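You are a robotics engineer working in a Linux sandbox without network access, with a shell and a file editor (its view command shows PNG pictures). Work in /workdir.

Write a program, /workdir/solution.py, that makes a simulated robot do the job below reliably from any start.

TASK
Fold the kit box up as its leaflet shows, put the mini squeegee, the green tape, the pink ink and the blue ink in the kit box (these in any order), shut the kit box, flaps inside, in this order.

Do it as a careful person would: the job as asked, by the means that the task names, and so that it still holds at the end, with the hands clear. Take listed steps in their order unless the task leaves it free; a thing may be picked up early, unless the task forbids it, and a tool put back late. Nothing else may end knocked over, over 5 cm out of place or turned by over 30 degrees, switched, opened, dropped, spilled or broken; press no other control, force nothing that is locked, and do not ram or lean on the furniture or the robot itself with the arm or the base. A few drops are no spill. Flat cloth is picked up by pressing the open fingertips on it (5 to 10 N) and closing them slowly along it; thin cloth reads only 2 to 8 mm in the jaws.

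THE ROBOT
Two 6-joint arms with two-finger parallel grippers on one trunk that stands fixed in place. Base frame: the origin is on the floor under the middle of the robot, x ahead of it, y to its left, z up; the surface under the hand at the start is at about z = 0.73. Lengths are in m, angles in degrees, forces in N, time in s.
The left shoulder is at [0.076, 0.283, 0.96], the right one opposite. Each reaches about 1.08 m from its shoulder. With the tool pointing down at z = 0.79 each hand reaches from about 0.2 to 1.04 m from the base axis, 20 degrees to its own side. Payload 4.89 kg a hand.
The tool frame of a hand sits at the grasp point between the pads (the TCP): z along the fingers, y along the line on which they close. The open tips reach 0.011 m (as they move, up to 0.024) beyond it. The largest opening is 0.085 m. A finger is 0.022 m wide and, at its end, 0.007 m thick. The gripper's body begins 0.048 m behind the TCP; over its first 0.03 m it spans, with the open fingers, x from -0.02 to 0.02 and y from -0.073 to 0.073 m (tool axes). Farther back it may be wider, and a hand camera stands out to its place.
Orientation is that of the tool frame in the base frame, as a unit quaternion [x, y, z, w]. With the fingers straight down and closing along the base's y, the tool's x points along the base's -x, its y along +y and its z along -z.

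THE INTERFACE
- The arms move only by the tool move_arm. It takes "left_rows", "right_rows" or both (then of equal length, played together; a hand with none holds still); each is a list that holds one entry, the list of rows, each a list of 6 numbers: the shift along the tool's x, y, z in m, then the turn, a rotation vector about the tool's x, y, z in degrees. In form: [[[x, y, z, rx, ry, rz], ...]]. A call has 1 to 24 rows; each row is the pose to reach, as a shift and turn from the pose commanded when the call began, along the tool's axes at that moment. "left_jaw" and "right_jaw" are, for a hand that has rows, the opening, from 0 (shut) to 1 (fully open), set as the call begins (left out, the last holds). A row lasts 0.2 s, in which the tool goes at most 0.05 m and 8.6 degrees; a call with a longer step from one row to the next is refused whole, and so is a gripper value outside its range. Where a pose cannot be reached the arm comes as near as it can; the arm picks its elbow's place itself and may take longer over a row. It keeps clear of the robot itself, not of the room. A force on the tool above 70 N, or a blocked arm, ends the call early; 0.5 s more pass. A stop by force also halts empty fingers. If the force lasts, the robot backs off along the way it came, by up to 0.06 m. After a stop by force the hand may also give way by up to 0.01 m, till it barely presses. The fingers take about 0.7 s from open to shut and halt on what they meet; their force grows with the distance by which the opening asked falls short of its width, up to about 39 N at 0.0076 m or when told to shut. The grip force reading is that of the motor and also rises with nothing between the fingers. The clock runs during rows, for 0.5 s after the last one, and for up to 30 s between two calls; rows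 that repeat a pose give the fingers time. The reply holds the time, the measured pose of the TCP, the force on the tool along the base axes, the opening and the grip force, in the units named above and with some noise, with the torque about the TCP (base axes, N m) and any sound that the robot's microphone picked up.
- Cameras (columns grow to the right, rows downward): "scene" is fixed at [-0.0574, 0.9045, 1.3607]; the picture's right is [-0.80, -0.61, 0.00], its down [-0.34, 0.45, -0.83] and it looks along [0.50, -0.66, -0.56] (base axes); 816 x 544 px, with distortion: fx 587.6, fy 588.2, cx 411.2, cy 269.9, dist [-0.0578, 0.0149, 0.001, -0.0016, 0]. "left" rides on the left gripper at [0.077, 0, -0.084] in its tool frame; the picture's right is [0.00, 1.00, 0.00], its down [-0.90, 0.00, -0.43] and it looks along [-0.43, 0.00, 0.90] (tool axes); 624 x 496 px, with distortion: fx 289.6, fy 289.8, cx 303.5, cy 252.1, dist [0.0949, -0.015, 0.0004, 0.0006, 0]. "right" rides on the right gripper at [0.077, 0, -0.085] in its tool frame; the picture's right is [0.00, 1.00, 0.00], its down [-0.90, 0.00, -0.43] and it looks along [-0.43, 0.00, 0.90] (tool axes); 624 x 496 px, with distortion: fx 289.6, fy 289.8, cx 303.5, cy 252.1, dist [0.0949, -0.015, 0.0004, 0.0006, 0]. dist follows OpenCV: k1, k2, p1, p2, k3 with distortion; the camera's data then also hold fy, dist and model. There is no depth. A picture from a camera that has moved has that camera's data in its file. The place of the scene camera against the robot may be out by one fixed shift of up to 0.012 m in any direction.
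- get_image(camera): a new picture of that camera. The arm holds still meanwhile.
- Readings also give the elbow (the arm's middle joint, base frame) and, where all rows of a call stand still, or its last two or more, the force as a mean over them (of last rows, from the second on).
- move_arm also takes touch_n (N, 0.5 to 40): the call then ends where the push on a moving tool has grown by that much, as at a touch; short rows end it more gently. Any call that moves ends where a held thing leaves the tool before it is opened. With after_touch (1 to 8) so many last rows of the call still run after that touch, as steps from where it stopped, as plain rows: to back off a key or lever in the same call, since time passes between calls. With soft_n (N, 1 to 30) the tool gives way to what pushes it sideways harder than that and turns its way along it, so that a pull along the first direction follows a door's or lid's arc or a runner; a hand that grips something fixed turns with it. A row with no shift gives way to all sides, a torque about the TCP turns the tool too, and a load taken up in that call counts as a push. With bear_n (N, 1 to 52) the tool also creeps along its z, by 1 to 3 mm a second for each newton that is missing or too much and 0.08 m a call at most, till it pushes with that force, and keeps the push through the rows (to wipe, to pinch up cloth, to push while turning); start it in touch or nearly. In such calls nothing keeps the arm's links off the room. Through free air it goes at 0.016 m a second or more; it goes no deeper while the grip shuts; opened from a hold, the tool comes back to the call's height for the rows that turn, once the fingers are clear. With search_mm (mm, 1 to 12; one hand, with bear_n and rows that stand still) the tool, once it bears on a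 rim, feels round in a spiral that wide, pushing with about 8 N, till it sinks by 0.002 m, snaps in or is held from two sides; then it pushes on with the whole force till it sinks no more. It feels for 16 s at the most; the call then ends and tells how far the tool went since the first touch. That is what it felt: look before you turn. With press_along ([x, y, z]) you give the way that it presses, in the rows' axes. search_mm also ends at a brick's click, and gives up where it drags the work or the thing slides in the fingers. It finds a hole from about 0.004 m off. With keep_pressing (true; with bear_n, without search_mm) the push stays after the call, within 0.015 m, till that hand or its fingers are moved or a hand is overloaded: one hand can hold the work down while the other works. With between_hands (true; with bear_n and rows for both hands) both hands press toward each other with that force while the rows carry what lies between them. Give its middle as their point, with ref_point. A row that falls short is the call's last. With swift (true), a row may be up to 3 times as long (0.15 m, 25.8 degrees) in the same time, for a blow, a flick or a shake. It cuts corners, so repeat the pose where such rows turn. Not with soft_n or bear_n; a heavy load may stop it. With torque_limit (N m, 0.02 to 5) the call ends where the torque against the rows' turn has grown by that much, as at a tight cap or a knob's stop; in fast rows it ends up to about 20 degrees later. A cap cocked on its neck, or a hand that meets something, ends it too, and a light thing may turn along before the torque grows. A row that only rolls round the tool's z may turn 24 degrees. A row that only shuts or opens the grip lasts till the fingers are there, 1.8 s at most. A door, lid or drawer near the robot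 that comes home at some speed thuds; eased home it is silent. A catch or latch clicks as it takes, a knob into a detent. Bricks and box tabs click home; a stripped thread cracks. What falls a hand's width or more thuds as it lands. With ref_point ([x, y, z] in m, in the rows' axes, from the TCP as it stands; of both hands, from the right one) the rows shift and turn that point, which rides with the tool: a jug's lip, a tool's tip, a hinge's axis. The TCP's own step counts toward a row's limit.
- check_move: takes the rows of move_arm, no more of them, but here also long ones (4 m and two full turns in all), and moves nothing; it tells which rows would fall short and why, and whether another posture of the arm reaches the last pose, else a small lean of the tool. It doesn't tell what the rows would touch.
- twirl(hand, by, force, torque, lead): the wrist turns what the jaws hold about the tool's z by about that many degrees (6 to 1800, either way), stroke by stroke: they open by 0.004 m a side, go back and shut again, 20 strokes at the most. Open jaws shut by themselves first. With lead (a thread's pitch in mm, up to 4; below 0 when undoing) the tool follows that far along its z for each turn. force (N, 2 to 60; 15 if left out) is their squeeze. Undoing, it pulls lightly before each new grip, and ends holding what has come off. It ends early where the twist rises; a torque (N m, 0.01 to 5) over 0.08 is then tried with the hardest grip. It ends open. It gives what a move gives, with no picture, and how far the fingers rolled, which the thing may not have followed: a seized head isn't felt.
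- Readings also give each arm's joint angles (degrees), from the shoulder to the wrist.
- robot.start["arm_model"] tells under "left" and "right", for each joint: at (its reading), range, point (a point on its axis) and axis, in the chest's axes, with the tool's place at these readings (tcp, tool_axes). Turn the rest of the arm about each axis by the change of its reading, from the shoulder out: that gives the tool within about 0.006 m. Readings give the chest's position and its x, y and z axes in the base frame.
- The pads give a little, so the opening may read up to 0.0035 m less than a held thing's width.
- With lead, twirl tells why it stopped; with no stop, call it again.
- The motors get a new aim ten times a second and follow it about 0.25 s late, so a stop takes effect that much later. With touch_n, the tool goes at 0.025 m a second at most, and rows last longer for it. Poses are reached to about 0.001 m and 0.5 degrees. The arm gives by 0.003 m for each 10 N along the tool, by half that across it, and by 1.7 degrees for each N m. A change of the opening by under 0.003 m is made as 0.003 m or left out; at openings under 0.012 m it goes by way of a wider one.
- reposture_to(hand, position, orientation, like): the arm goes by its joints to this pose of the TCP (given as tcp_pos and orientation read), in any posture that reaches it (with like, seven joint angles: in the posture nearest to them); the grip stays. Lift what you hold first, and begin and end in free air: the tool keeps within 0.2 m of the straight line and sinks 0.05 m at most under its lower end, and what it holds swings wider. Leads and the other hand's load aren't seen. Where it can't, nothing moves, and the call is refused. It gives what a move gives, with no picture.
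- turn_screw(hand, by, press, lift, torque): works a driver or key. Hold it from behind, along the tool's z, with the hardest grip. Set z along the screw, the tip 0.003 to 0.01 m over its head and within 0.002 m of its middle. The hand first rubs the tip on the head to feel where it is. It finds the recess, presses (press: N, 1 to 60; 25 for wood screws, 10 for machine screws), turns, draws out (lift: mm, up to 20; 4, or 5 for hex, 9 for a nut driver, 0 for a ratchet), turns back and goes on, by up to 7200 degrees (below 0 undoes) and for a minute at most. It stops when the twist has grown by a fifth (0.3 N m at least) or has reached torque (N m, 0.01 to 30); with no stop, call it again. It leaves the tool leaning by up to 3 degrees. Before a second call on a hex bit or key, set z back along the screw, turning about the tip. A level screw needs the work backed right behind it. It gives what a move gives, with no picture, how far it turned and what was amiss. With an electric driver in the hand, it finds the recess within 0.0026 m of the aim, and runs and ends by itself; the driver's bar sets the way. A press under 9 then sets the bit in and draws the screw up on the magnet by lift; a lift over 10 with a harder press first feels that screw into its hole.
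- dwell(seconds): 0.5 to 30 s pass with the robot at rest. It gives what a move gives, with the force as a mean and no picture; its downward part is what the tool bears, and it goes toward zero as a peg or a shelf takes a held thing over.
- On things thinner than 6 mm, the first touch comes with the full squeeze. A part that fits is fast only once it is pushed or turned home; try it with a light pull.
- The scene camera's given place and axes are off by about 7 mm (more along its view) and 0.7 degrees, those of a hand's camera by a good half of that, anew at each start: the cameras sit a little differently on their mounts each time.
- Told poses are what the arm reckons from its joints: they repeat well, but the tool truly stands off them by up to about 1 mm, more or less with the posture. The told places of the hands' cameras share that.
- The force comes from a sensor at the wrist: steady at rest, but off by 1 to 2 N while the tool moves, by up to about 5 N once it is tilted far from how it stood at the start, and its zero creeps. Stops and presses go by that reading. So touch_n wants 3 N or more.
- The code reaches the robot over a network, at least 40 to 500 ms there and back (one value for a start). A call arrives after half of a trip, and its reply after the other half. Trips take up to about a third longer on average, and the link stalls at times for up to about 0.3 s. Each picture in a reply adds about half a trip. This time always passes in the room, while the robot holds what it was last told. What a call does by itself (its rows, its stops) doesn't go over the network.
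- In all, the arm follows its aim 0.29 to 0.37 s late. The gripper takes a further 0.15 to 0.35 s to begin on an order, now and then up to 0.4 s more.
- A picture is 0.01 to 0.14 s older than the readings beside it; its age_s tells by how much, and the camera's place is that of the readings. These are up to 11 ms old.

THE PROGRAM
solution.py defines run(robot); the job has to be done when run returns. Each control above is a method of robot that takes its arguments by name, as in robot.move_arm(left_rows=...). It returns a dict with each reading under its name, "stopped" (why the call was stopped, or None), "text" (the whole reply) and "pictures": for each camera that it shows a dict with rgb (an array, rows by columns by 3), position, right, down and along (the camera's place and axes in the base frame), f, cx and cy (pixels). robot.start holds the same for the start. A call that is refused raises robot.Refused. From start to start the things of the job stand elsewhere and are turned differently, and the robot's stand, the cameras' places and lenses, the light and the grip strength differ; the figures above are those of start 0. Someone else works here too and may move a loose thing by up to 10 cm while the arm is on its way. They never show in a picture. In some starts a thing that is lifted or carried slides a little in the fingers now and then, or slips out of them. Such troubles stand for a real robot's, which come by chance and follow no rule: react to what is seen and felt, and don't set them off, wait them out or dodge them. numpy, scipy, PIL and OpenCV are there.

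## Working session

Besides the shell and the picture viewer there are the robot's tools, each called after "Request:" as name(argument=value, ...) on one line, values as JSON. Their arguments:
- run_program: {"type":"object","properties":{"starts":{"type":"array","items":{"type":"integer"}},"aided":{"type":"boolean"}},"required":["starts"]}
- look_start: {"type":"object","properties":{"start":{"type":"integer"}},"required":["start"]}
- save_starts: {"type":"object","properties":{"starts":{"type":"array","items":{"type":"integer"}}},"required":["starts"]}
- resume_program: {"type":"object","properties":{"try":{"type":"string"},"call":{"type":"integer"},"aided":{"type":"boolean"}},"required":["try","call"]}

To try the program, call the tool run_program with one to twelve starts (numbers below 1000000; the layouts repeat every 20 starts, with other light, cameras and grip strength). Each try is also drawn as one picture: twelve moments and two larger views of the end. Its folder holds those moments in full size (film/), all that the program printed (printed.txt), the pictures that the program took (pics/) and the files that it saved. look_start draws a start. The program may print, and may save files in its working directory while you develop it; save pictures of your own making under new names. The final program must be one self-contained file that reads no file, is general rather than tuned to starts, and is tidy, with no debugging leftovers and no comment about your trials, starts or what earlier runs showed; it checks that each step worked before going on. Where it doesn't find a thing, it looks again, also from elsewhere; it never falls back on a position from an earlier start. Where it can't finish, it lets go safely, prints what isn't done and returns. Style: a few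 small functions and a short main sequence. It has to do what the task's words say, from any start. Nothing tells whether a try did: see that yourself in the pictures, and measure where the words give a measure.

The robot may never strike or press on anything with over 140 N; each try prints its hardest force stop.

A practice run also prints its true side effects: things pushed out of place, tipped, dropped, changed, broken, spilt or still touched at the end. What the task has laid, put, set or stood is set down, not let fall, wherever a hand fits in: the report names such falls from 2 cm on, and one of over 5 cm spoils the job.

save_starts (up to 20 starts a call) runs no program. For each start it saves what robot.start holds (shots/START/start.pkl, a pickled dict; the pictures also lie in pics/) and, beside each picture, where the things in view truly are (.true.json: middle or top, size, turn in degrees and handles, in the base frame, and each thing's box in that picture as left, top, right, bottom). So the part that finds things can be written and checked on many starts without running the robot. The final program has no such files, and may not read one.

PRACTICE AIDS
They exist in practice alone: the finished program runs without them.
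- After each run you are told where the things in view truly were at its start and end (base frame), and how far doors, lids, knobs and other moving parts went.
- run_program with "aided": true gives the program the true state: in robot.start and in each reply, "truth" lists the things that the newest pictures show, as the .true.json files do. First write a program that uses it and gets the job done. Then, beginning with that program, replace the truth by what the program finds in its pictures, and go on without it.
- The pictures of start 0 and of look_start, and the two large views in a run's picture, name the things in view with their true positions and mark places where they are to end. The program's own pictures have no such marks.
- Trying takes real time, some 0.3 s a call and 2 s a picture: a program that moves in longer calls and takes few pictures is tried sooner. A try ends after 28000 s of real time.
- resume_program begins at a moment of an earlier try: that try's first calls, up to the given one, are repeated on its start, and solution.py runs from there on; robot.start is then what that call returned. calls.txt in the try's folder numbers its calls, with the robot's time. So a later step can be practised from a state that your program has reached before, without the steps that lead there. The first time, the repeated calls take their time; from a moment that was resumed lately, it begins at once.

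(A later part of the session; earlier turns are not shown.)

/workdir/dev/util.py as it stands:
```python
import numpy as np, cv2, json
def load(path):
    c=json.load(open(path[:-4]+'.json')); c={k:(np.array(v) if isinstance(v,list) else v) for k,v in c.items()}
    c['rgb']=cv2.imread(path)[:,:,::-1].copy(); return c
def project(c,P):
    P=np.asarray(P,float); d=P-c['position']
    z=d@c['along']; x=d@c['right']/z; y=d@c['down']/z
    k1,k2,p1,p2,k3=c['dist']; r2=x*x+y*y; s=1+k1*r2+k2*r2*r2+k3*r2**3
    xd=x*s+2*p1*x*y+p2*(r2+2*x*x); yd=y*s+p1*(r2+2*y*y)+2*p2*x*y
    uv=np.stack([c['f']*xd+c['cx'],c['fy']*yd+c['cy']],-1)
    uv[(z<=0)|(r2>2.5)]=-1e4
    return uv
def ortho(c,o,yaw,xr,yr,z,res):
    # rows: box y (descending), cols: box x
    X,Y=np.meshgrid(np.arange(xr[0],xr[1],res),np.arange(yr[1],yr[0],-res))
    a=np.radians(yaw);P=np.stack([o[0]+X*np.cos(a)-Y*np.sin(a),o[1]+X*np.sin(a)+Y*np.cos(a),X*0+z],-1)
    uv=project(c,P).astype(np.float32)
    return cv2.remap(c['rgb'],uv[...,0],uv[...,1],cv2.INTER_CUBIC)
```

View /tmp/m0.png

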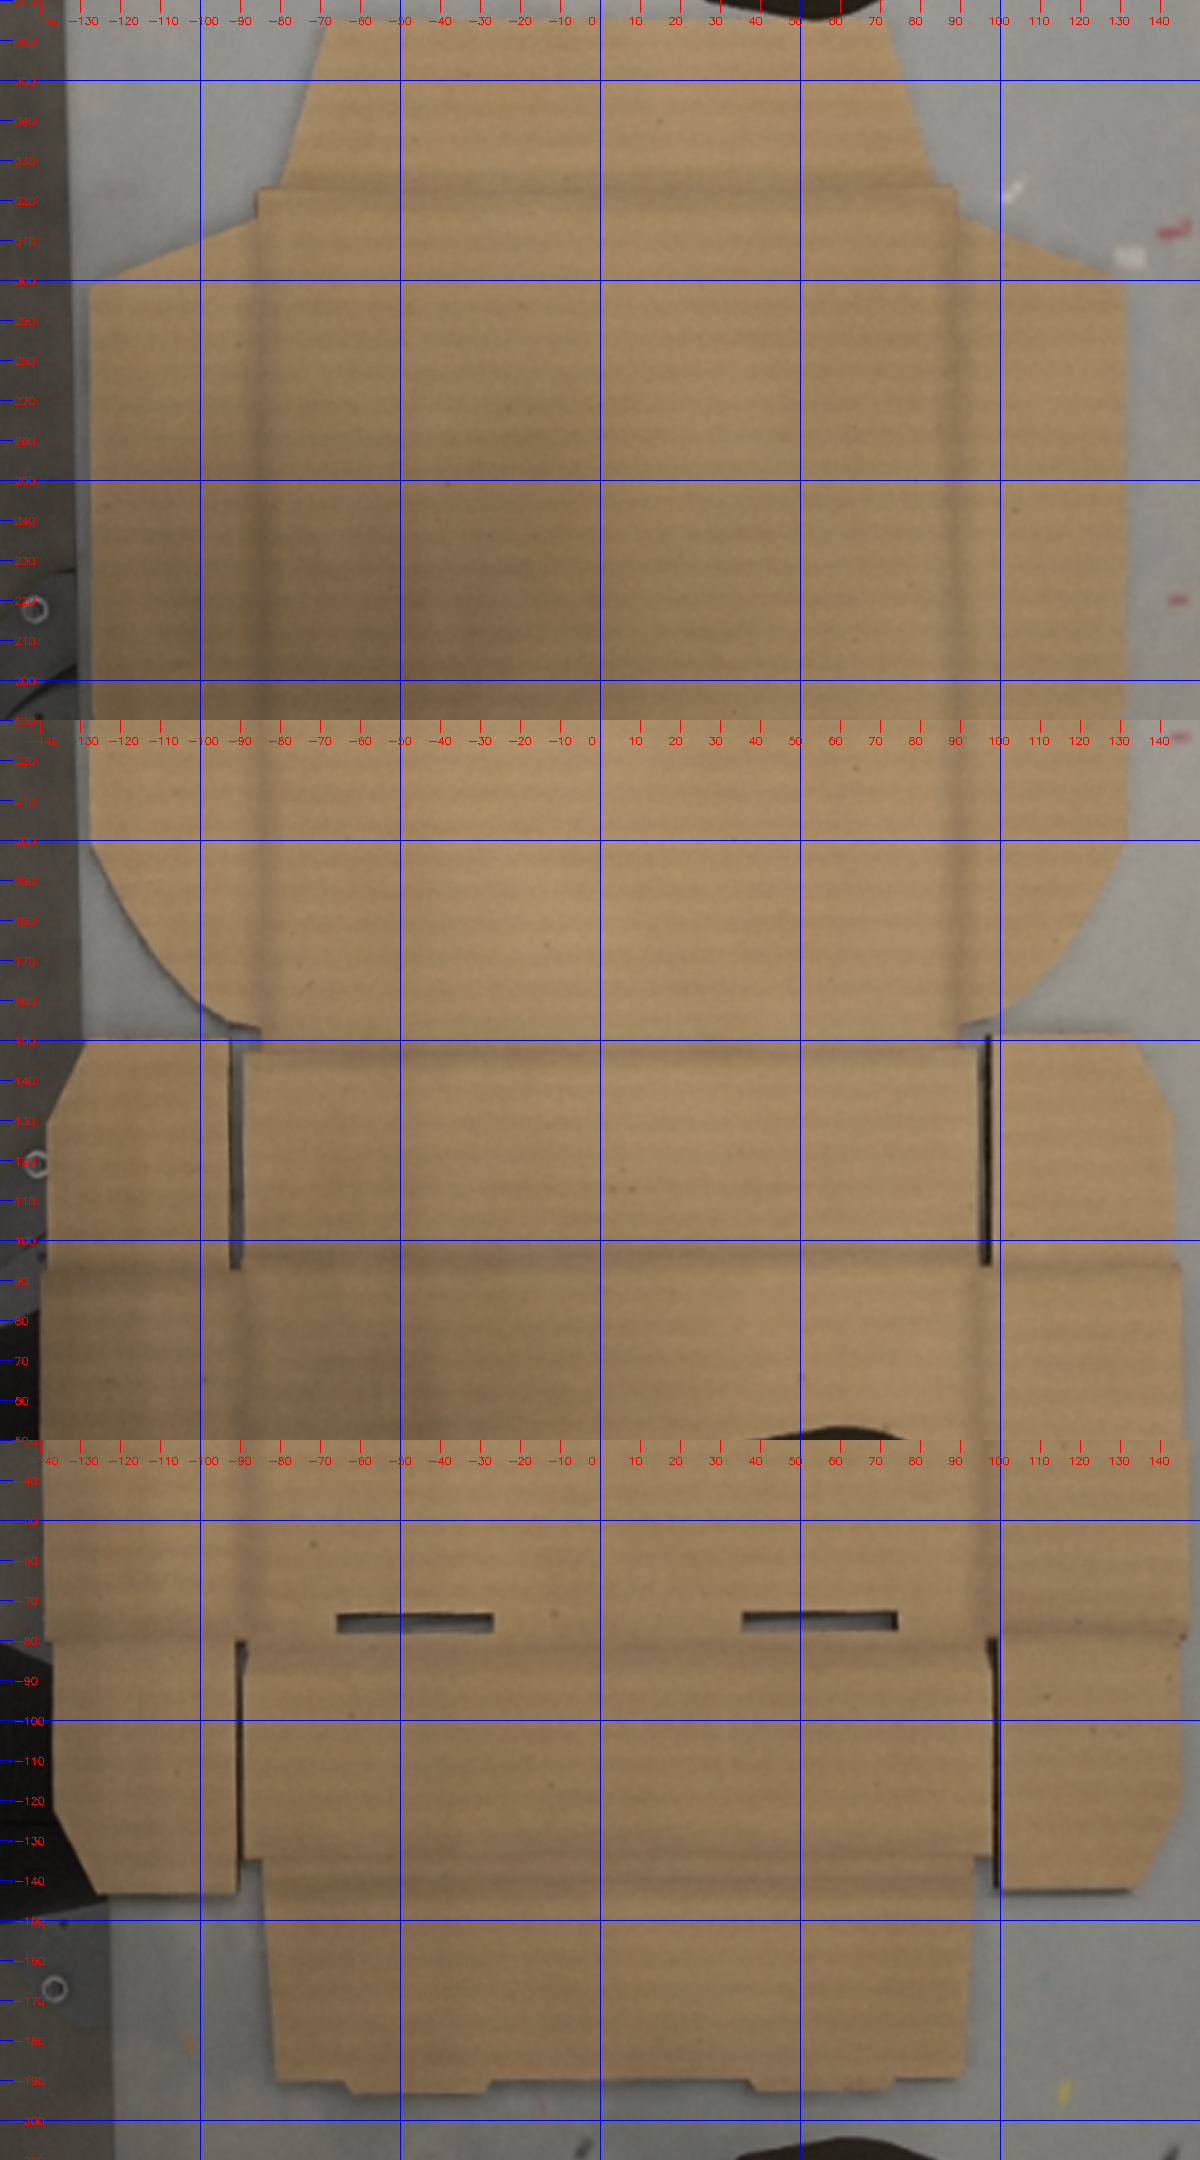

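```bash
cd /workdir; cat > dev/dims.py <<'EOF'
import json,numpy as np,collections
acc=collections.defaultdict(list)
for s in range(20):
    T={}
    for c in ['scene','left','right']:
        for t in json.load(open(f'shots/{s}/pics/000_{c}.true.json'))['things']:
            T.setdefault(t['name'],t)
    o=np.array(T['kit box']['centre'])
    v=np.array(T['kit box right side']['centre'])-np.array(T['kit box left side']['centre']) if 'kit box left side' in T and 'kit box right side' in T else None
    a=np.arctan2(v[1],v[0]) if v is not None else np.radians(T['kit box']['yaw'])
    R=np.array([[np.cos(a),np.sin(a),0],[-np.sin(a),np.cos(a),0],[0,0,1]])
    for n,t in T.items():
        if n.startswith('kit box'):
            for k in ('centre','pivot','top'):
                if k in t: acc[n,k].append(R@(np.array(t[k])-o))
            if 'handles' in t: acc[n,'h'].append(R@(np.array(t['handles'][0])-o))
for k in sorted(acc): print(k,len(acc[k]),np.round(np.mean(acc[k],0)*1000,1),np.round(np.std(acc[k],0)*1000,1))
EOF
python3 dev/dims.py; python3 -c "
import cv2,numpy as np
a=cv2.imread('runs/002_start1/pics/009_left.png')[::-1,::-1]
b=cv2.imread('runs/002_start1/pics/007_left.png')[::-1,::-1]
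c=cv2.imread('runs/002_start1/pics/014_left.png')[::-1,::-1]
x=cv2.resize(a[60:310,0:460],None,fx=3.5,fy=3.5,interpolation=cv2.INTER_CUBIC)
y=cv2.resize(b[190:440,0:460],None,fx=3.5,fy=3.5,interpolation=cv2.INTER_CUBIC)
cv2.imwrite('/tmp/m0.png',np.vstack([x,y]))
"
```

```text
('kit box', 'centre') 20 [0. 0. 0.] [0. 0. 0.]
('kit box back wall', 'centre') 19 [  0.  115.8   0. ] [0.5 0.4 0. ]
('kit box back wall', 'pivot') 19 [ 0.1 91.7  0. ] [0.6 0.4 0. ]
('kit box front wall', 'centre') 10 [   0.2 -116.     0. ] [0.6 0.2 0. ]
('kit box front wall', 'pivot') 10 [  0.1 -91.7   0. ] [0.5 0.3 0. ]
('kit box inner wall', 'centre') 6 [ 1.000e-01 -1.699e+02  0.000e+00] [0.8 0.4 0. ]
('kit box inner wall', 'h') 6 [  -0.  -185.8    0. ] [0.9 0.5 0. ]
('kit box inner wall', 'pivot') 6 [   0.2 -146.6    0. ] [0.8 0.5 0. ]
('kit box inside', 'top') 20 [-0.1  1.6  2. ] [0.5 0.5 0. ]
('kit box left back ear', 'centre') 7 [-110.5  115.2    0. ] [0.3 0.3 0. ]
('kit box left back ear', 'h') 7 [-100.7  135.8    0. ] [0.2 0.5 0. ]
('kit box left back ear', 'pivot') 7 [-111.4   88.2    0. ] [0.4 0.5 0. ]
('kit box left front ear', 'centre') 1 [-109.9 -118.     0. ] [0. 0. 0.]
('kit box left front ear', 'h') 1 [-100.6 -140.4    0. ] [0. 0. 0.]
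('kit box left front ear', 'pivot') 1 [-111.1  -88.6    0. ] [0. 0. 0.]
('kit box left lid wing', 'centre') 1 [-100.3  229.9    0. ] [0. 0. 0.]
('kit box left lid wing', 'h') 1 [-113.4  240.2    0. ] [0. 0. 0.]
('kit box left lid wing', 'pivot') 1 [-82.2 226.6   0. ] [0. 0. 0.]
('kit box left side', 'centre') 5 [-1.107e+02 -1.000e-01  0.000e+00] [0.5 0.3 0. ]
('kit box left side', 'pivot') 5 [-86.2  -0.1   0. ] [0.4 0.6 0. ]
('kit box lid', 'centre') 12 [-2.000e-01  2.262e+02  0.000e+00] [1.4 0.4 0. ]
('kit box lid', 'pivot') 12 [  0.  139.6   0. ] [0.8 0.3 0. ]
('kit box lid flap', 'centre') 4 [ -1.1 332.2   0. ] [1.1 0.4 0. ]
('kit box lid flap', 'h') 4 [ -1.4 344.8   0. ] [1.3 0.4 0. ]
('kit box lid flap', 'pivot') 4 [ -1.  312.5   0. ] [1.3 0.4 0. ]
('kit box right back ear', 'centre') 20 [110.5 115.2   0. ] [0.6 0.5 0. ]
('kit box right back ear', 'h') 20 [106.2 135.6   0. ] [0.7 0.5 0. ]
('kit box right back ear', 'pivot') 20 [111.3  88.2   0. ] [0.5 0.6 0. ]
('kit box right front ear', 'centre') 17 [ 110.8 -117.5    0. ] [0.7 0.6 0. ]
('kit box right front ear', 'h') 17 [ 106.4 -140.3    0. ] [0.7 0.6 0. ]
('kit box right front ear', 'pivot') 17 [111.4 -88.2   0. ] [0.6 0.6 0. ]
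('kit box right lid wing', 'centre') 15 [100.8 229.4   0. ] [1.1 0.5 0. ]
('kit box right lid wing', 'h') 15 [113.9 240.5   0. ] [1.1 0.6 0. ]
('kit box right lid wing', 'pivot') 15 [ 82.  226.3   0. ] [1.2 0.5 0. ]
('kit box right side', 'centre') 20 [110.7   0.    0. ] [0.5 0.6 0. ]
('kit box right side', 'pivot') 20 [86.6 -0.   0. ] [0.4 0.5 0. ]
('kit box wall top', 'centre') 6 [ 1.000e-01 -1.434e+02  0.000e+00] [0.6 0.4 0. ]
('kit box wall top', 'pivot') 6 [   0.3 -139.8    0. ] [0.7 0.3 0. ]
```

View /tmp/m0.png

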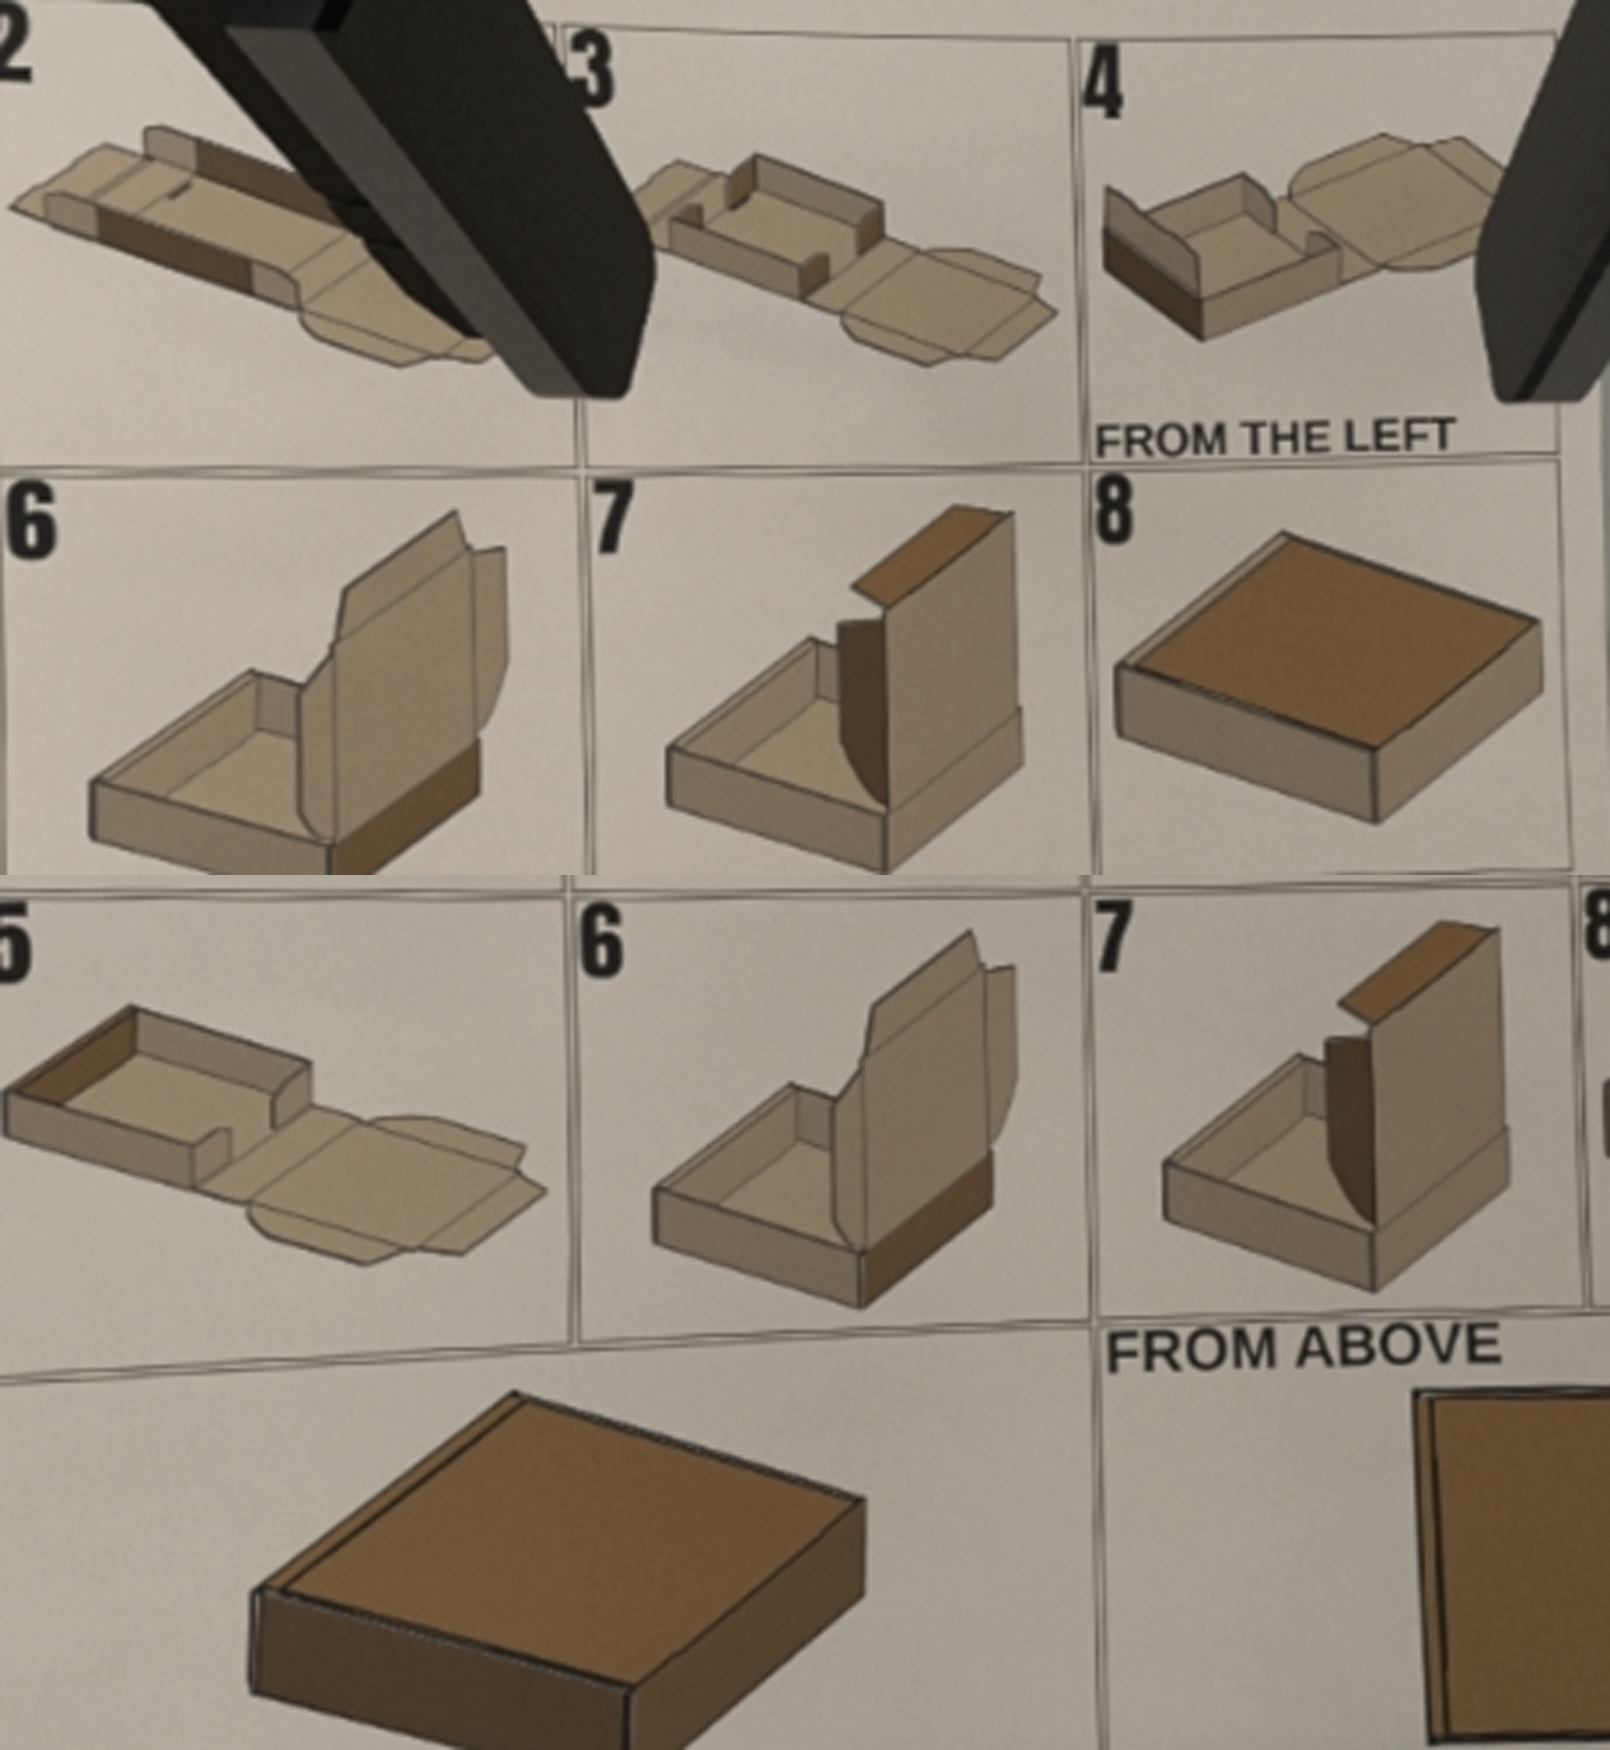

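```bash
cd /workdir; cat > dev/lib0.py <<'EOF'
import numpy as np, cv2, pickle
from scipy.spatial.transform import Rotation as Rot
np.set_printoptions(precision=1,suppress=True,linewidth=200)
DOWN=np.diag([-1.,1,-1])
def rot(ax,a): return Rot.from_euler(ax,a,degrees=True).as_matrix()
class Rig:
    def __init__(s,robot):
        s.robot=robot; s.r=robot.start; s.cmd={h:s.meas(h) for h in('left','right')}; s.T={}; s.n=0
        s.note(robot.start)
    def note(s,r):
        for t in r.get('truth',[]): s.T[t['name']]=t
    def meas(s,h): return np.array(s.r[h+'_tcp_pos']),Rot.from_quat(s.r[h+'_orientation']).as_matrix()
    def force(s,h): return np.array(s.r[h+'_wrist_force'])
    def pic(s,c):
        r=s.robot.get_image(camera=c); s.note(r); s.n+=1; s.seen=[t['name'] for t in r.get('truth',[])]; return r['pictures'][c]
    def move(s,left=None,right=None,step=0.045,turn=8.0,**kw):
        W={h:[s.cmd[h]]+list(w) for h,w in(('left',left),('right',right)) if w is not None}
        D={h:[] for h in W}
        for i in range(len(next(iter(W.values())))-1):
            seg={h:(w[i+1][0]-w[i][0],Rot.from_matrix(w[i][1].T@w[i+1][1]).as_rotvec()) for h,w in W.items()}
            n=max(int(np.ceil(max(np.linalg.norm(d)/step,np.degrees(np.linalg.norm(v))/turn,1e-6))) for d,v in seg.values())
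            for h,(d,v) in seg.items():
                D[h]+=[(W[h][i][0]+d*k/n,W[h][i][1]@Rot.from_rotvec(v*k/n).as_matrix()) for k in range(1,n+1)]
        N=len(next(iter(D.values())))
        for a in range(0,N,24):
            args=dict(kw)
            for h in D:
                p0,R0=s.cmd[h]
                args[h+'_rows']=[[[float(x) for x in np.r_[R0.T@(p-p0),Rot.from_matrix(R0.T@R).as_rotvec(degrees=True)]] for p,R in D[h][a:a+24]]]
            s.r=s.robot.move_arm(**args); s.n+=1; s.note(s.r)
            extra=[l for l in s.r['text'].split('\n') if not l.startswith(('time_s','left_','right_','chest','left joints','right joints'))]
            if extra: print('   !',s.n,extra)
            for h in D:
                s.cmd[h]=D[h][a:a+24][-1]
                if s.r['stopped'] or 'bear_n' in kw or 'soft_n' in kw: s.cmd[h]=s.meas(h)
            if s.r['stopped']: return s.r['stopped']
    def jaw(s,h,v,n=4): s.move(**{h:[s.cmd[h]]*n,h+'_jaw':v})
EOF
cat dev/lib0.py - > solution.py <<'EOF'
def run(robot):
    g=Rig(robot)
    A=lambda *v:np.array(v,float)
    # left camera looks horizontally toward -y
    Rl=rot('z',-90)@rot('y',-64.5)@DOWN
    g.move(left=[(A(0.42,0.14,1.08),Rl)],right=[(A(0.42,-0.12,0.95),DOWN)])
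    for yaw in (90,0):
        g.move(right=[(A(0.42,-0.10,0.92),rot('z',yaw)@DOWN)])
        for j in (1,0.5,0):
            g.jaw('right',j,6); g.pic('left'); print(g.r['text'])
    g.pic('right'); g.pic('scene')
    g.move(left=[(A(0.42,0.3,1.08),DOWN)])
    for j,tilt in((0,0),(0.25,0),(0.5,0),(0.75,0),(1,0),(0,30),(0,-30)):
        g.move(right=[(A(0.5,0.0,0.775),rot('x',tilt)@DOWN)],right_jaw=j); g.jaw('right',j)
        print(g.move(right=[(A(0.5,0.0,0.73),rot('x',tilt)@DOWN)],step=0.002,touch_n=4))
        print(j,tilt,g.meas('right')[0]*1000,g.force('right'),g.r['right_grip_width'],g.r['time_s'])
        g.move(right=[(A(0.5,0.0,0.775),rot('x',tilt)@DOWN)])
        print('  after',g.meas('right')[0]*1000,g.force('right'))
EOF
```

```text
(no output)
```

Request:
run_program(starts=[0], aided=true)

```text
start 0: the program ran to its end; ended at 86 s after 46 calls; force stops 0; side effects: none; picture: runs/003_start0/film.png
truly, at the start (base frame, m): kit box middle [0.509, 0.303, 0.731], turned 7.0 degrees; mini squeegee middle [0.4, 0.052, 0.739], turned 3.0 degrees; kit box inside top [0.509, 0.305, 0.733], turned 7.0 degrees; green tape middle [0.333, -0.276, 0.739], turned -151.0 degrees; pink ink middle [0.477, -0.145, 0.744], turned 95.0 degrees; blue ink middle [0.64, -0.037, 0.744], turned 37.0 degrees; kit box back wall middle [0.495, 0.418, 0.731], turned to -0.0 degrees (shut 90.0, open 0.0); kit box left side middle [0.4, 0.289, 0.731], turned to 0.0 degrees (shut 90.0, open 0.0); kit box right side middle [0.619, 0.317, 0.731], turned to 0.0 degrees (shut 90.0, open 0.0); kit box left back ear middle [0.385, 0.403, 0.731], turned to 0.0 degrees (shut 90.0, open 0.0); kit box right back ear middle [0.604, 0.431, 0.731], turned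 to 0.0 degrees (shut 90.0, open 0.0); letter i block middle [0.555, -0.3, 0.742], turned -110.0 degrees; kit box front wall middle [0.524, 0.188, 0.731], turned to -0.0 degrees (shut 90.0, open 0.0); kit box wall top middle [0.528, 0.161, 0.731], turned to -0.0 degrees (shut 90.0, open 0.0); kit box left front ear middle [0.415, 0.172, 0.731], turned to -0.0 degrees (shut 90.0, open 0.0); kit box right front ear middle [0.634, 0.2, 0.731], turned to -0.0 degrees (shut 90.0, open 0.0)
truly, at the end (base frame, m): kit box middle [0.509, 0.303, 0.731], turned 7.0 degrees; mini squeegee middle [0.4, 0.052, 0.739], turned 3.0 degrees; kit box inside top [0.509, 0.305, 0.733], turned 7.0 degrees; green tape middle [0.333, -0.276, 0.739], turned -151.0 degrees; pink ink middle [0.477, -0.145, 0.744], turned 95.0 degrees; blue ink middle [0.64, -0.037, 0.744], turned 37.0 degrees; kit box inner wall middle [0.531, 0.134, 0.731], turned to 0.0 degrees (shut 90.0, open 0.0); kit box wall top middle [0.528, 0.161, 0.731], turned to -0.0 degrees (shut 90.0, open 0.0); kit box front wall middle [0.524, 0.188, 0.731], turned to -0.0 degrees (shut 90.0, open 0.0); kit box left front ear middle [0.415, 0.172, 0.731], turned to -0.0 degrees (shut 90.0, open 0.0); kit box right front ear middle [0.634, 0.2, 0.731], turned to -0.0 degrees (shut 90.0, open 0.0); letter i block middle [0.555, -0.3, 0.742], turned -110.0 degrees; kit box left side middle [0.4, 0.289, 0.731], turned to 0.0 degrees (shut 90.0, open 0.0); letter p block middle [0.445, -0.305, 0.742], turned -78.0 degrees; kit box right side middle [0.619, 0.317, 0.731], turned to 0.0 degrees (shut 90.0, open 0.0); kit box left back ear middle [0.385, 0.403, 0.731], turned to 0.0 degrees (shut 90.0, open 0.0)
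truly, parts that move: kit box back wall turns from 90 (shut) to 0 (open) degrees: -0 at the start, -0 to -0 on the way, -0 at the end; kit box left side turns from 90 (shut) to 0 (open) degrees: 0 at the start, 0 to 0 on the way, 0 at the end; kit box right side turns from 90 (shut) to 0 (open) degrees: 0 at the start, 0 to 0 on the way, 0 at the end; kit box left back ear turns from 90 (shut) to 0 (open) degrees: 0 at the start, 0 to 0 on the way, 0 at the end; kit box right back ear turns from 90 (shut) to 0 (open) degrees: 0 at the start, 0 to 0 on the way, 0 at the end; kit box front wall turns from 90 (shut) to 0 (open) degrees: -0 at the start, -0 to -0 on the way, -0 at the end; kit box wall top turns from 90 (shut) to 0 (open) degrees: -0 at the start, -0 to -0 on the way, -0 at the end; kit box left front ear turns from 90 (shut) to 0 (open) degrees: -0 at the start, -0 to -0 on the way, -0 at the end
e now lies on the row's line, as far along as the tool got"]
stopped in row 14 (right hand): the force on the tool changed by as much as was asked; the commanded pose now lies on the row's line, as far along as the tool got
0.25 0 [499.8  -0.1 753.9] [-0.1 -0.4  0.6] 0.0208 44.2
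  after [500.3  -0.8 775.2] [ 0.  -0.3 -0.3]
   ! 29 ["stopped in row 14 (right hand): the force on the tool changed by as much as was asked; the commanded pose now lies on the row's line, as far along as the tool got"]
stopped in row 14 (right hand): the force on the tool changed by as much as was asked; the commanded pose now lies on the row's line, as far along as the tool got
0.5 0 [500.3  -0.5 752. ] [-0.1 -0.5  0.9] 0.0428 51.6
  after [500.1  -0.  775.1] [ 0.  -0.2 -0.5]
   ! 33 ["stopped in row 16 (right hand): the force on the tool changed by as much as was asked; the commanded pose now lies on the row's line, as far along as the tool got"]
stopped in row 16 (right hand): the force on the tool changed by as much as was asked; the commanded pose now lies on the row's line, as far along as the tool got
0.75 0 [500.2   0.3 747.9] [-0.1 -0.1  0.7] 0.064 59.6
  after [499.7   0.1 775.2] [-0.4  0.7  0. ]
   ! 37 ["stopped in row 20 (right hand): the force on the tool changed by as much as was asked; the commanded pose now lies on the row's line, as far along as the tool got"]
stopped in row 20 (right hand): the force on the tool changed by as much as was asked; the commanded pose now lies on the row's line, as far along as the tool got
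1 0 [499.9   0.8 741. ] [0.1 0.  1.3] 0.0852 68.2
  after [499.4  -0.6 774.5] [-0.4 -0.7 -0.1]
   ! 41 ["stopped in row 14 (right hand): the force on the tool changed by as much as was asked; the commanded pose now lies on the row's line, as far along as the tool got"]
stopped in row 14 (right hand): the force on the tool changed by as much as was asked; the commanded pose now lies on the row's line, as far along as the tool got
0 30 [500.2  -1.2 752.8] [ 0.2 -0.4 -0.6] 0.0 76.3
  after [499.7   0.  774.4] [-0.4 -0.1 -1.2]
   ! 45 ["stopped in row 13 (right hand): the force on the tool changed by as much as was asked; the commanded pose now lies on the row's line, as far along as the tool got"]
stopped in row 13 (right hand): the force on the tool changed by as much as was asked; the commanded pose now lies on the row's line, as far along as the tool got
0 -30 [499.7   0.5 752.7] [1.5 0.5 0.6] 0.0 84.6
  after [499.8  -0.5 774.8] [ 0.5  1.2 -0.6]
```

```bash
cd /workdir; ls runs; d=$(ls -d runs/* | tail -1); grep -v -E '^(left_|right_|chest|time|left j|right j)' $d/printed.txt; python3 -c "
import cv2,numpy as np,glob
f=sorted(glob.glob('$d/pics/0*_left.png'))[1:]
ims=[cv2.imread(x)[::-1,::-1] for x in f]
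cv2.imwrite('/tmp/m0.png',np.vstack([np.hstack(ims[0:3]),np.hstack(ims[3:6])]))
"
```

```text
002_start1
003_start0
   ! 21 ["stopped in row 14 (right hand): the force on the tool changed by as much as was asked; the commanded pose now lies on the row's line, as far along as the tool got"]
stopped in row 14 (right hand): the force on the tool changed by as much as was asked; the commanded pose now lies on the row's line, as far along as the tool got
0 0 [499.9   0.3 753.6] [-0.3  0.3  0.3] 0.0 36.9
  after [499.8   0.2 775.6] [ 0.1  0.1 -0.5]
   ! 25 ["stopped in row 14 (right hand): the force on the tool changed by as much as was asked; the commanded pose now lies on the row's line, as far along as the tool got"]
stopped in row 14 (right hand): the force on the tool changed by as much as was asked; the commanded pose now lies on the row's line, as far along as the tool got
0.25 0 [499.8  -0.1 753.9] [-0.1 -0.4  0.6] 0.0208 44.2
  after [500.3  -0.8 775.2] [ 0.  -0.3 -0.3]
   ! 29 ["stopped in row 14 (right hand): the force on the tool changed by as much as was asked; the commanded pose now lies on the row's line, as far along as the tool got"]
stopped in row 14 (right hand): the force on the tool changed by as much as was asked; the commanded pose now lies on the row's line, as far along as the tool got
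0.5 0 [500.3  -0.5 752. ] [-0.1 -0.5  0.9] 0.0428 51.6
  after [500.1  -0.  775.1] [ 0.  -0.2 -0.5]
   ! 33 ["stopped in row 16 (right hand): the force on the tool changed by as much as was asked; the commanded pose now lies on the row's line, as far along as the tool got"]
stopped in row 16 (right hand): the force on the tool changed by as much as was asked; the commanded pose now lies on the row's line, as far along as the tool got
0.75 0 [500.2   0.3 747.9] [-0.1 -0.1  0.7] 0.064 59.6
  after [499.7   0.1 775.2] [-0.4  0.7  0. ]
   ! 37 ["stopped in row 20 (right hand): the force on the tool changed by as much as was asked; the commanded pose now lies on the row's line, as far along as the tool got"]
stopped in row 20 (right hand): the force on the tool changed by as much as was asked; the commanded pose now lies on the row's line, as far along as the tool got
1 0 [499.9   0.8 741. ] [0.1 0.  1.3] 0.0852 68.2
  after [499.4  -0.6 774.5] [-0.4 -0.7 -0.1]
   ! 41 ["stopped in row 14 (right hand): the force on the tool changed by as much as was asked; the commanded pose now lies on the row's line, as far along as the tool got"]
stopped in row 14 (right hand): the force on the tool changed by as much as was asked; the commanded pose now lies on the row's line, as far along as the tool got
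0 30 [500.2  -1.2 752.8] [ 0.2 -0.4 -0.6] 0.0 76.3
  after [499.7   0.  774.4] [-0.4 -0.1 -1.2]
   ! 45 ["stopped in row 13 (right hand): the force on the tool changed by as much as was asked; the commanded pose now lies on the row's line, as far along as the tool got"]
stopped in row 13 (right hand): the force on the tool changed by as much as was asked; the commanded pose now lies on the row's line, as far along as the tool got
0 -30 [499.7   0.5 752.7] [1.5 0.5 0.6] 0.0 84.6
  after [499.8  -0.5 774.8] [ 0.5  1.2 -0.6]
```

View /tmp/m0.png

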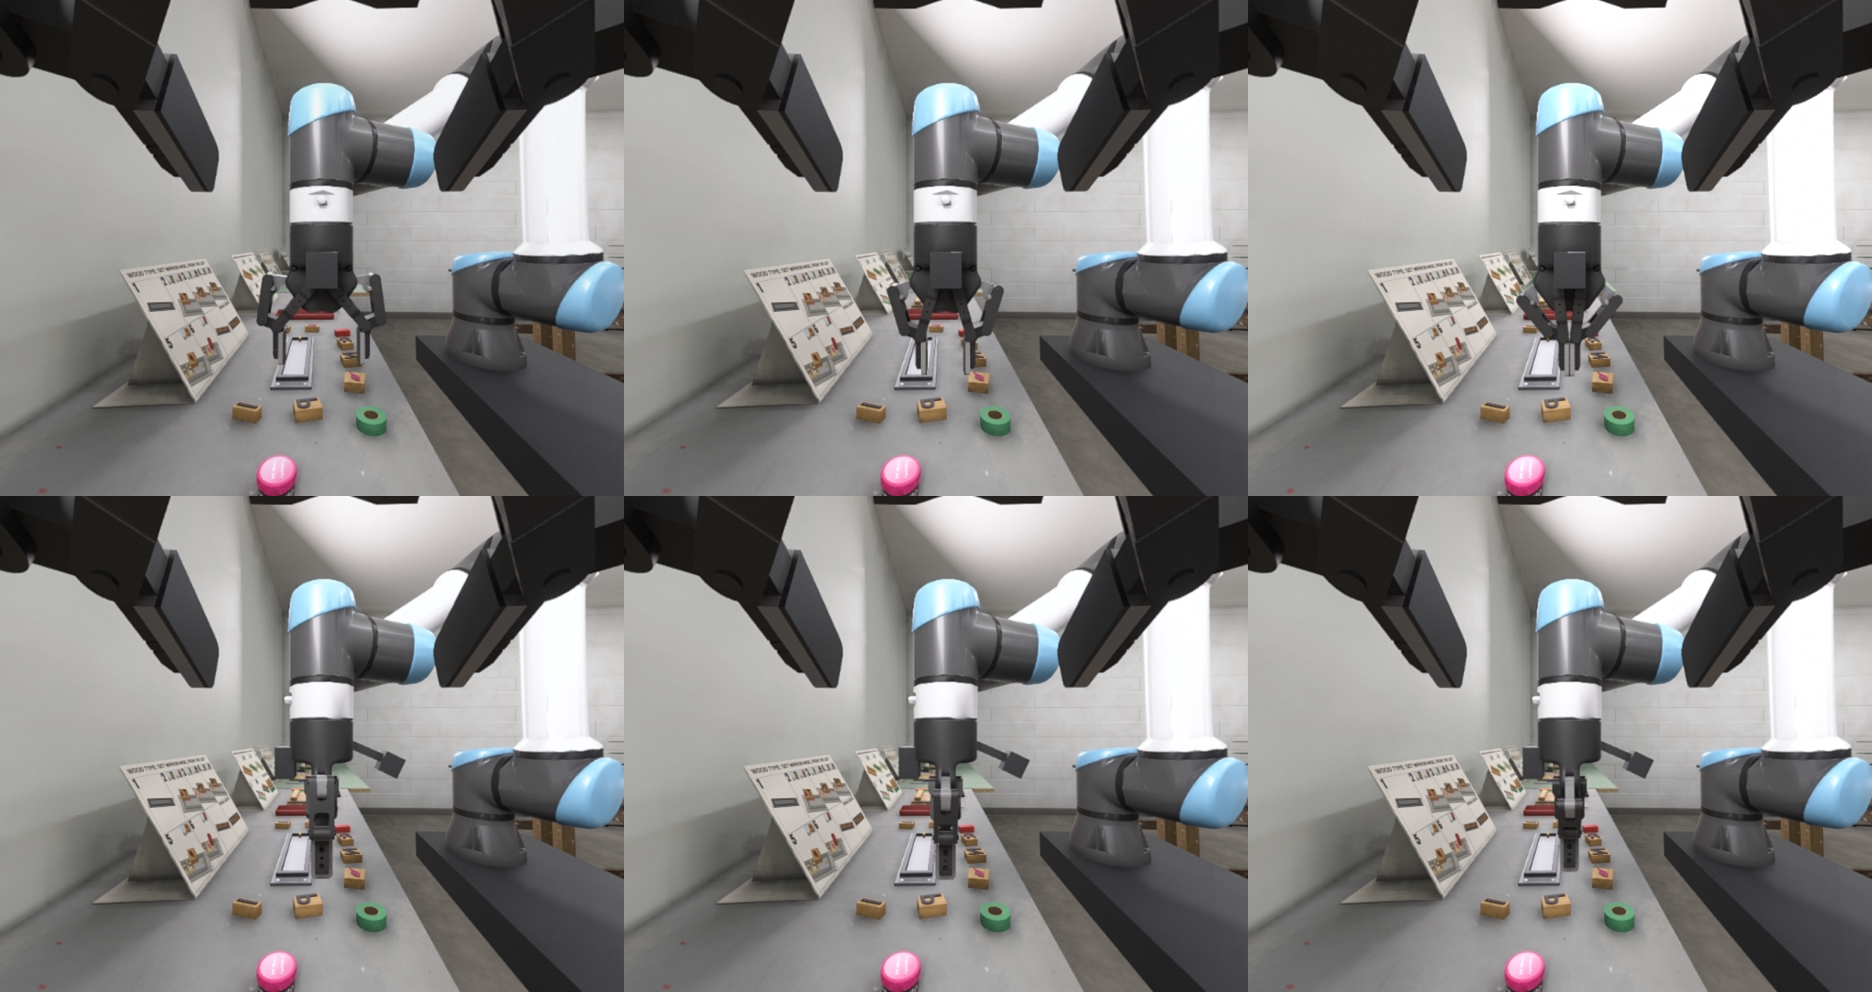

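```bash
cd /workdir; python3 -c "
import sys; sys.path.insert(0,'dev')
from util import *
import glob
f=sorted(glob.glob('runs/003_start0/pics/0*_left.png'))[1:]
res=0.0004; out=[]
for i in (0,1,2,5):
    c=load(f[i])
    X,Z=np.meshgrid(np.arange(-0.09,0.11,res),np.arange(0.2,-0.04,-res))
    P=np.stack([0.42-X,X*0-0.10,0.92+Z],-1)
    uv=project(c,P).astype(np.float32)
    im=cv2.remap(c['rgb'],uv[...,0],uv[...,1],cv2.INTER_CUBIC)[:,:,::-1]
    im=(255*(im/255)**0.6).astype(np.uint8).copy()
    for x in range(-80,111,20):
        u=int((x/1000+0.09)/res); cv2.line(im,(u,0),(u,600),(0,0,255) if x==0 else (255,150,0),1); cv2.putText(im,str(x),(u+2,12),0,0.4,(0,0,255))
    for z in range(-20,200,20):
        v=int((0.2-z/1000)/res); cv2.line(im,(0,v),(500,v),(0,0,255) if z==0 else (255,150,0),1); cv2.putText(im,str(z),(2,v-2),0,0.4,(0,0,255))
    out.append(im)
cv2.imwrite('/tmp/m0.png',np.vstack([np.hstack(out[:2]),np.hstack(out[2:])]))
"
```

```text
(no output)
```

View /tmp/m0.png

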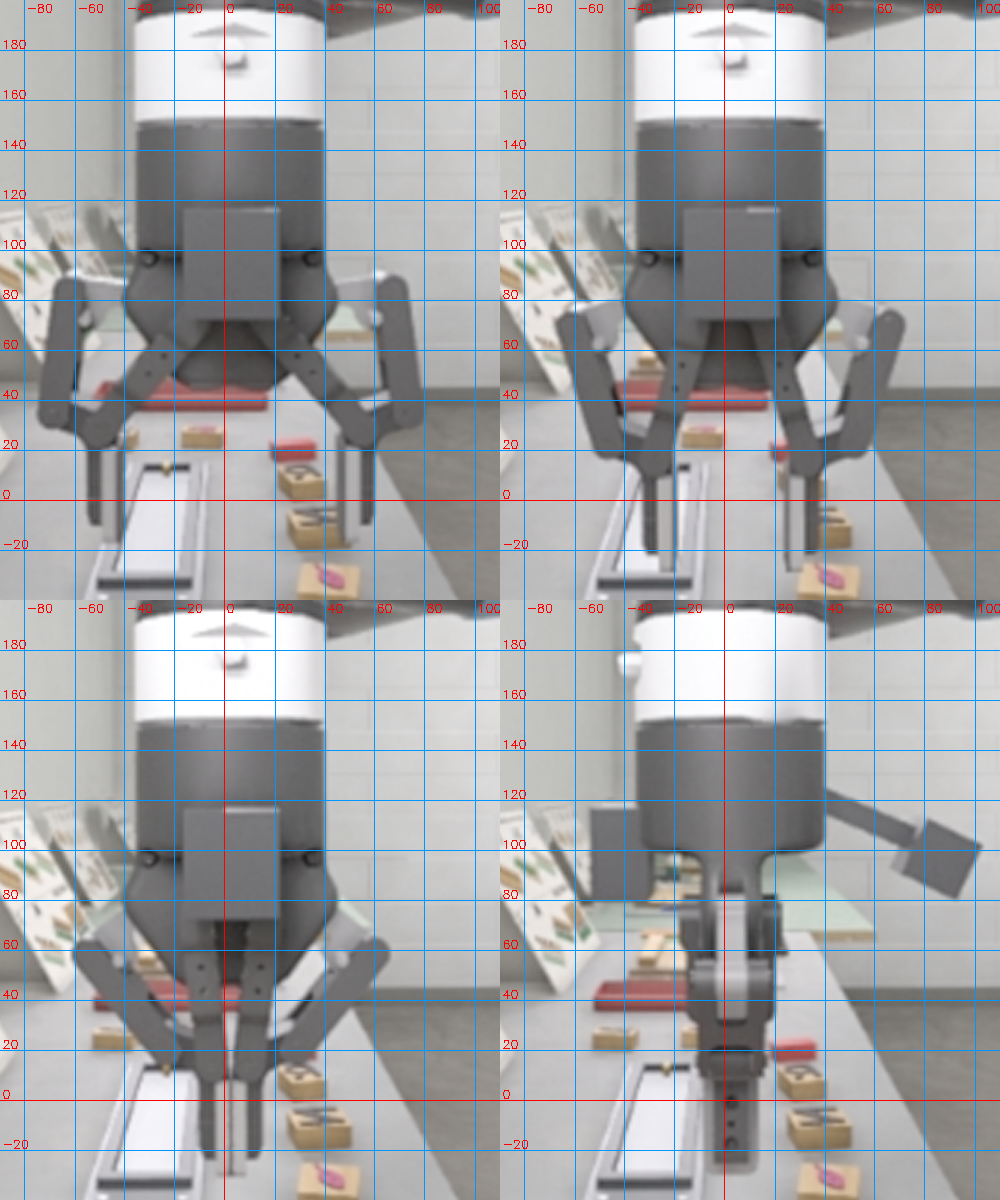

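```bash
cd /workdir; cat >> dev/lib0.py <<'EOF'
A=lambda *v:np.array(v,float)
def unit(v): v=np.array(v,float); return v/np.linalg.norm(v)
SHORT={'left side':'LS','right side':'RS','left front ear':'LFE','right front ear':'RFE','left back ear':'LBE','right back ear':'RBE','front wall':'FW','wall top':'WT','inner wall':'IW','back wall':'BW','lid':'LID','left lid wing':'LW','right lid wing':'RW','lid flap':'FL'}
class Box:
    """poses in the box frame, mm; z=0 table"""
    def __init__(s,g): s.g=g; s.update()
    def update(s):
        T=s.g.T; c=A(*T['kit box']['centre']); yaw=T['kit box']['yaw']
        s.o=A(c[0],c[1],0.73); s.R=rot('z',yaw); s.yaw=yaw
    def tip(s,x,y,z,spin=0,lean=(0,0),off=(0,0,23.7)):
        # lean: rotation of the hand's top toward box +x / +y (deg), spin about the tool axis first
        v=A(-lean[1],lean[0],0); R=s.R@Rot.from_rotvec(v,degrees=True).as_matrix()@rot('z',spin)@DOWN
        return s.o+s.R@A(x,y,z)/1000-R@A(*off)/1000,R
    def where(s,h,off=(0,0,23.7)):
        p,R=s.g.meas(h); return s.R.T@(p+R@A(*off)/1000-s.o)*1000
    def F(s,h): return s.R.T@s.g.force(h)
    def show(s,tag,h=None,only=None):
        T=s.g.T; k=T['kit box']; d=s.R.T@(A(*k['centre'])-s.o)*1000
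        an=' '.join(f"{v}{T['kit box '+n]['now']:.0f}" for n,v in SHORT.items() if 'kit box '+n in T and (abs(T['kit box '+n]['now'])>0.6) and (only is None or v in only))
        print(f"#{s.g.n} {tag}",*( [s.where(h),'F',s.F(h)] if h else []),f"box {d[0]:.0f},{d[1]:.0f},{d[2]:.0f} y{k['yaw']-s.yaw:.0f} t{k['tilt']}|",an)
EOF
sed -i "s/if extra: print('   !',s.n,extra)/extra=[l[:150] for l in extra if 'changed by as much as was asked' not in l]\n            if extra: print('   !',s.n,extra)/" dev/lib0.py
cat dev/lib0.py - > solution.py <<'EOF'
def run(robot):
    g=Rig(robot); b=Box(g)
    hold=dict(spin=0,lean=(-10,35))
    g.move(left=[b.tip(0,60,150,**hold)],right=[b.tip(150,-200,200)],left_jaw=0,right_jaw=0)
    g.pic('scene')
    g.move(left=[b.tip(0,60,15,**hold)])
    g.move(left=[b.tip(0,60,-10,**hold)],touch_n=8,step=0.003); b.show('touch','left')
    p,R=g.cmd['left']; g.move(left=[(p-A(0,0,0.003),R)]*3); b.show('press','left')
    sp=dict(spin=90)
    g.move(right=[b.tip(146,-40,100,**sp),b.tip(146,-40,8,**sp)])
    g.move(right=[b.tip(146,-40,-5,**sp)],touch_n=3,step=0.002); b.show('table','right')
    z0=b.where('right')[2]+0.3
    g.move(right=[b.tip(146,-40,z0,**sp)])
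    g.move(right=[b.tip(130,-40,z0,**sp)],touch_n=4,step=0.001); b.show('edge','right')
    x0=b.where('right')[0]
    L=48.5; xe=x0-1.0
    for a in (0,3,6,10,15,20,30,40):
        t=np.radians(a)
        g.move(right=[b.tip(xe-L*(1-np.cos(t)),-40,z0+L*np.sin(t)*(1 if a<15 else 0.8),**sp)]*3); b.show(f'a{a}','right')
    g.pic('scene'); g.pic('right')
    for x in (115,105,95,85,75,65):
        g.move(right=[b.tip(x,-40,22,**sp)]*3); b.show(f'x{x}','right')
        g.move(right=[b.tip(135,-40,22,**sp)]*4); b.show(f'  back','right')
    for i in range(3):
        g.r=robot.dwell(seconds=10); g.note(g.r); b.show('dwell','left')
    g.pic('scene')
EOF
```

```text
(no output)
```

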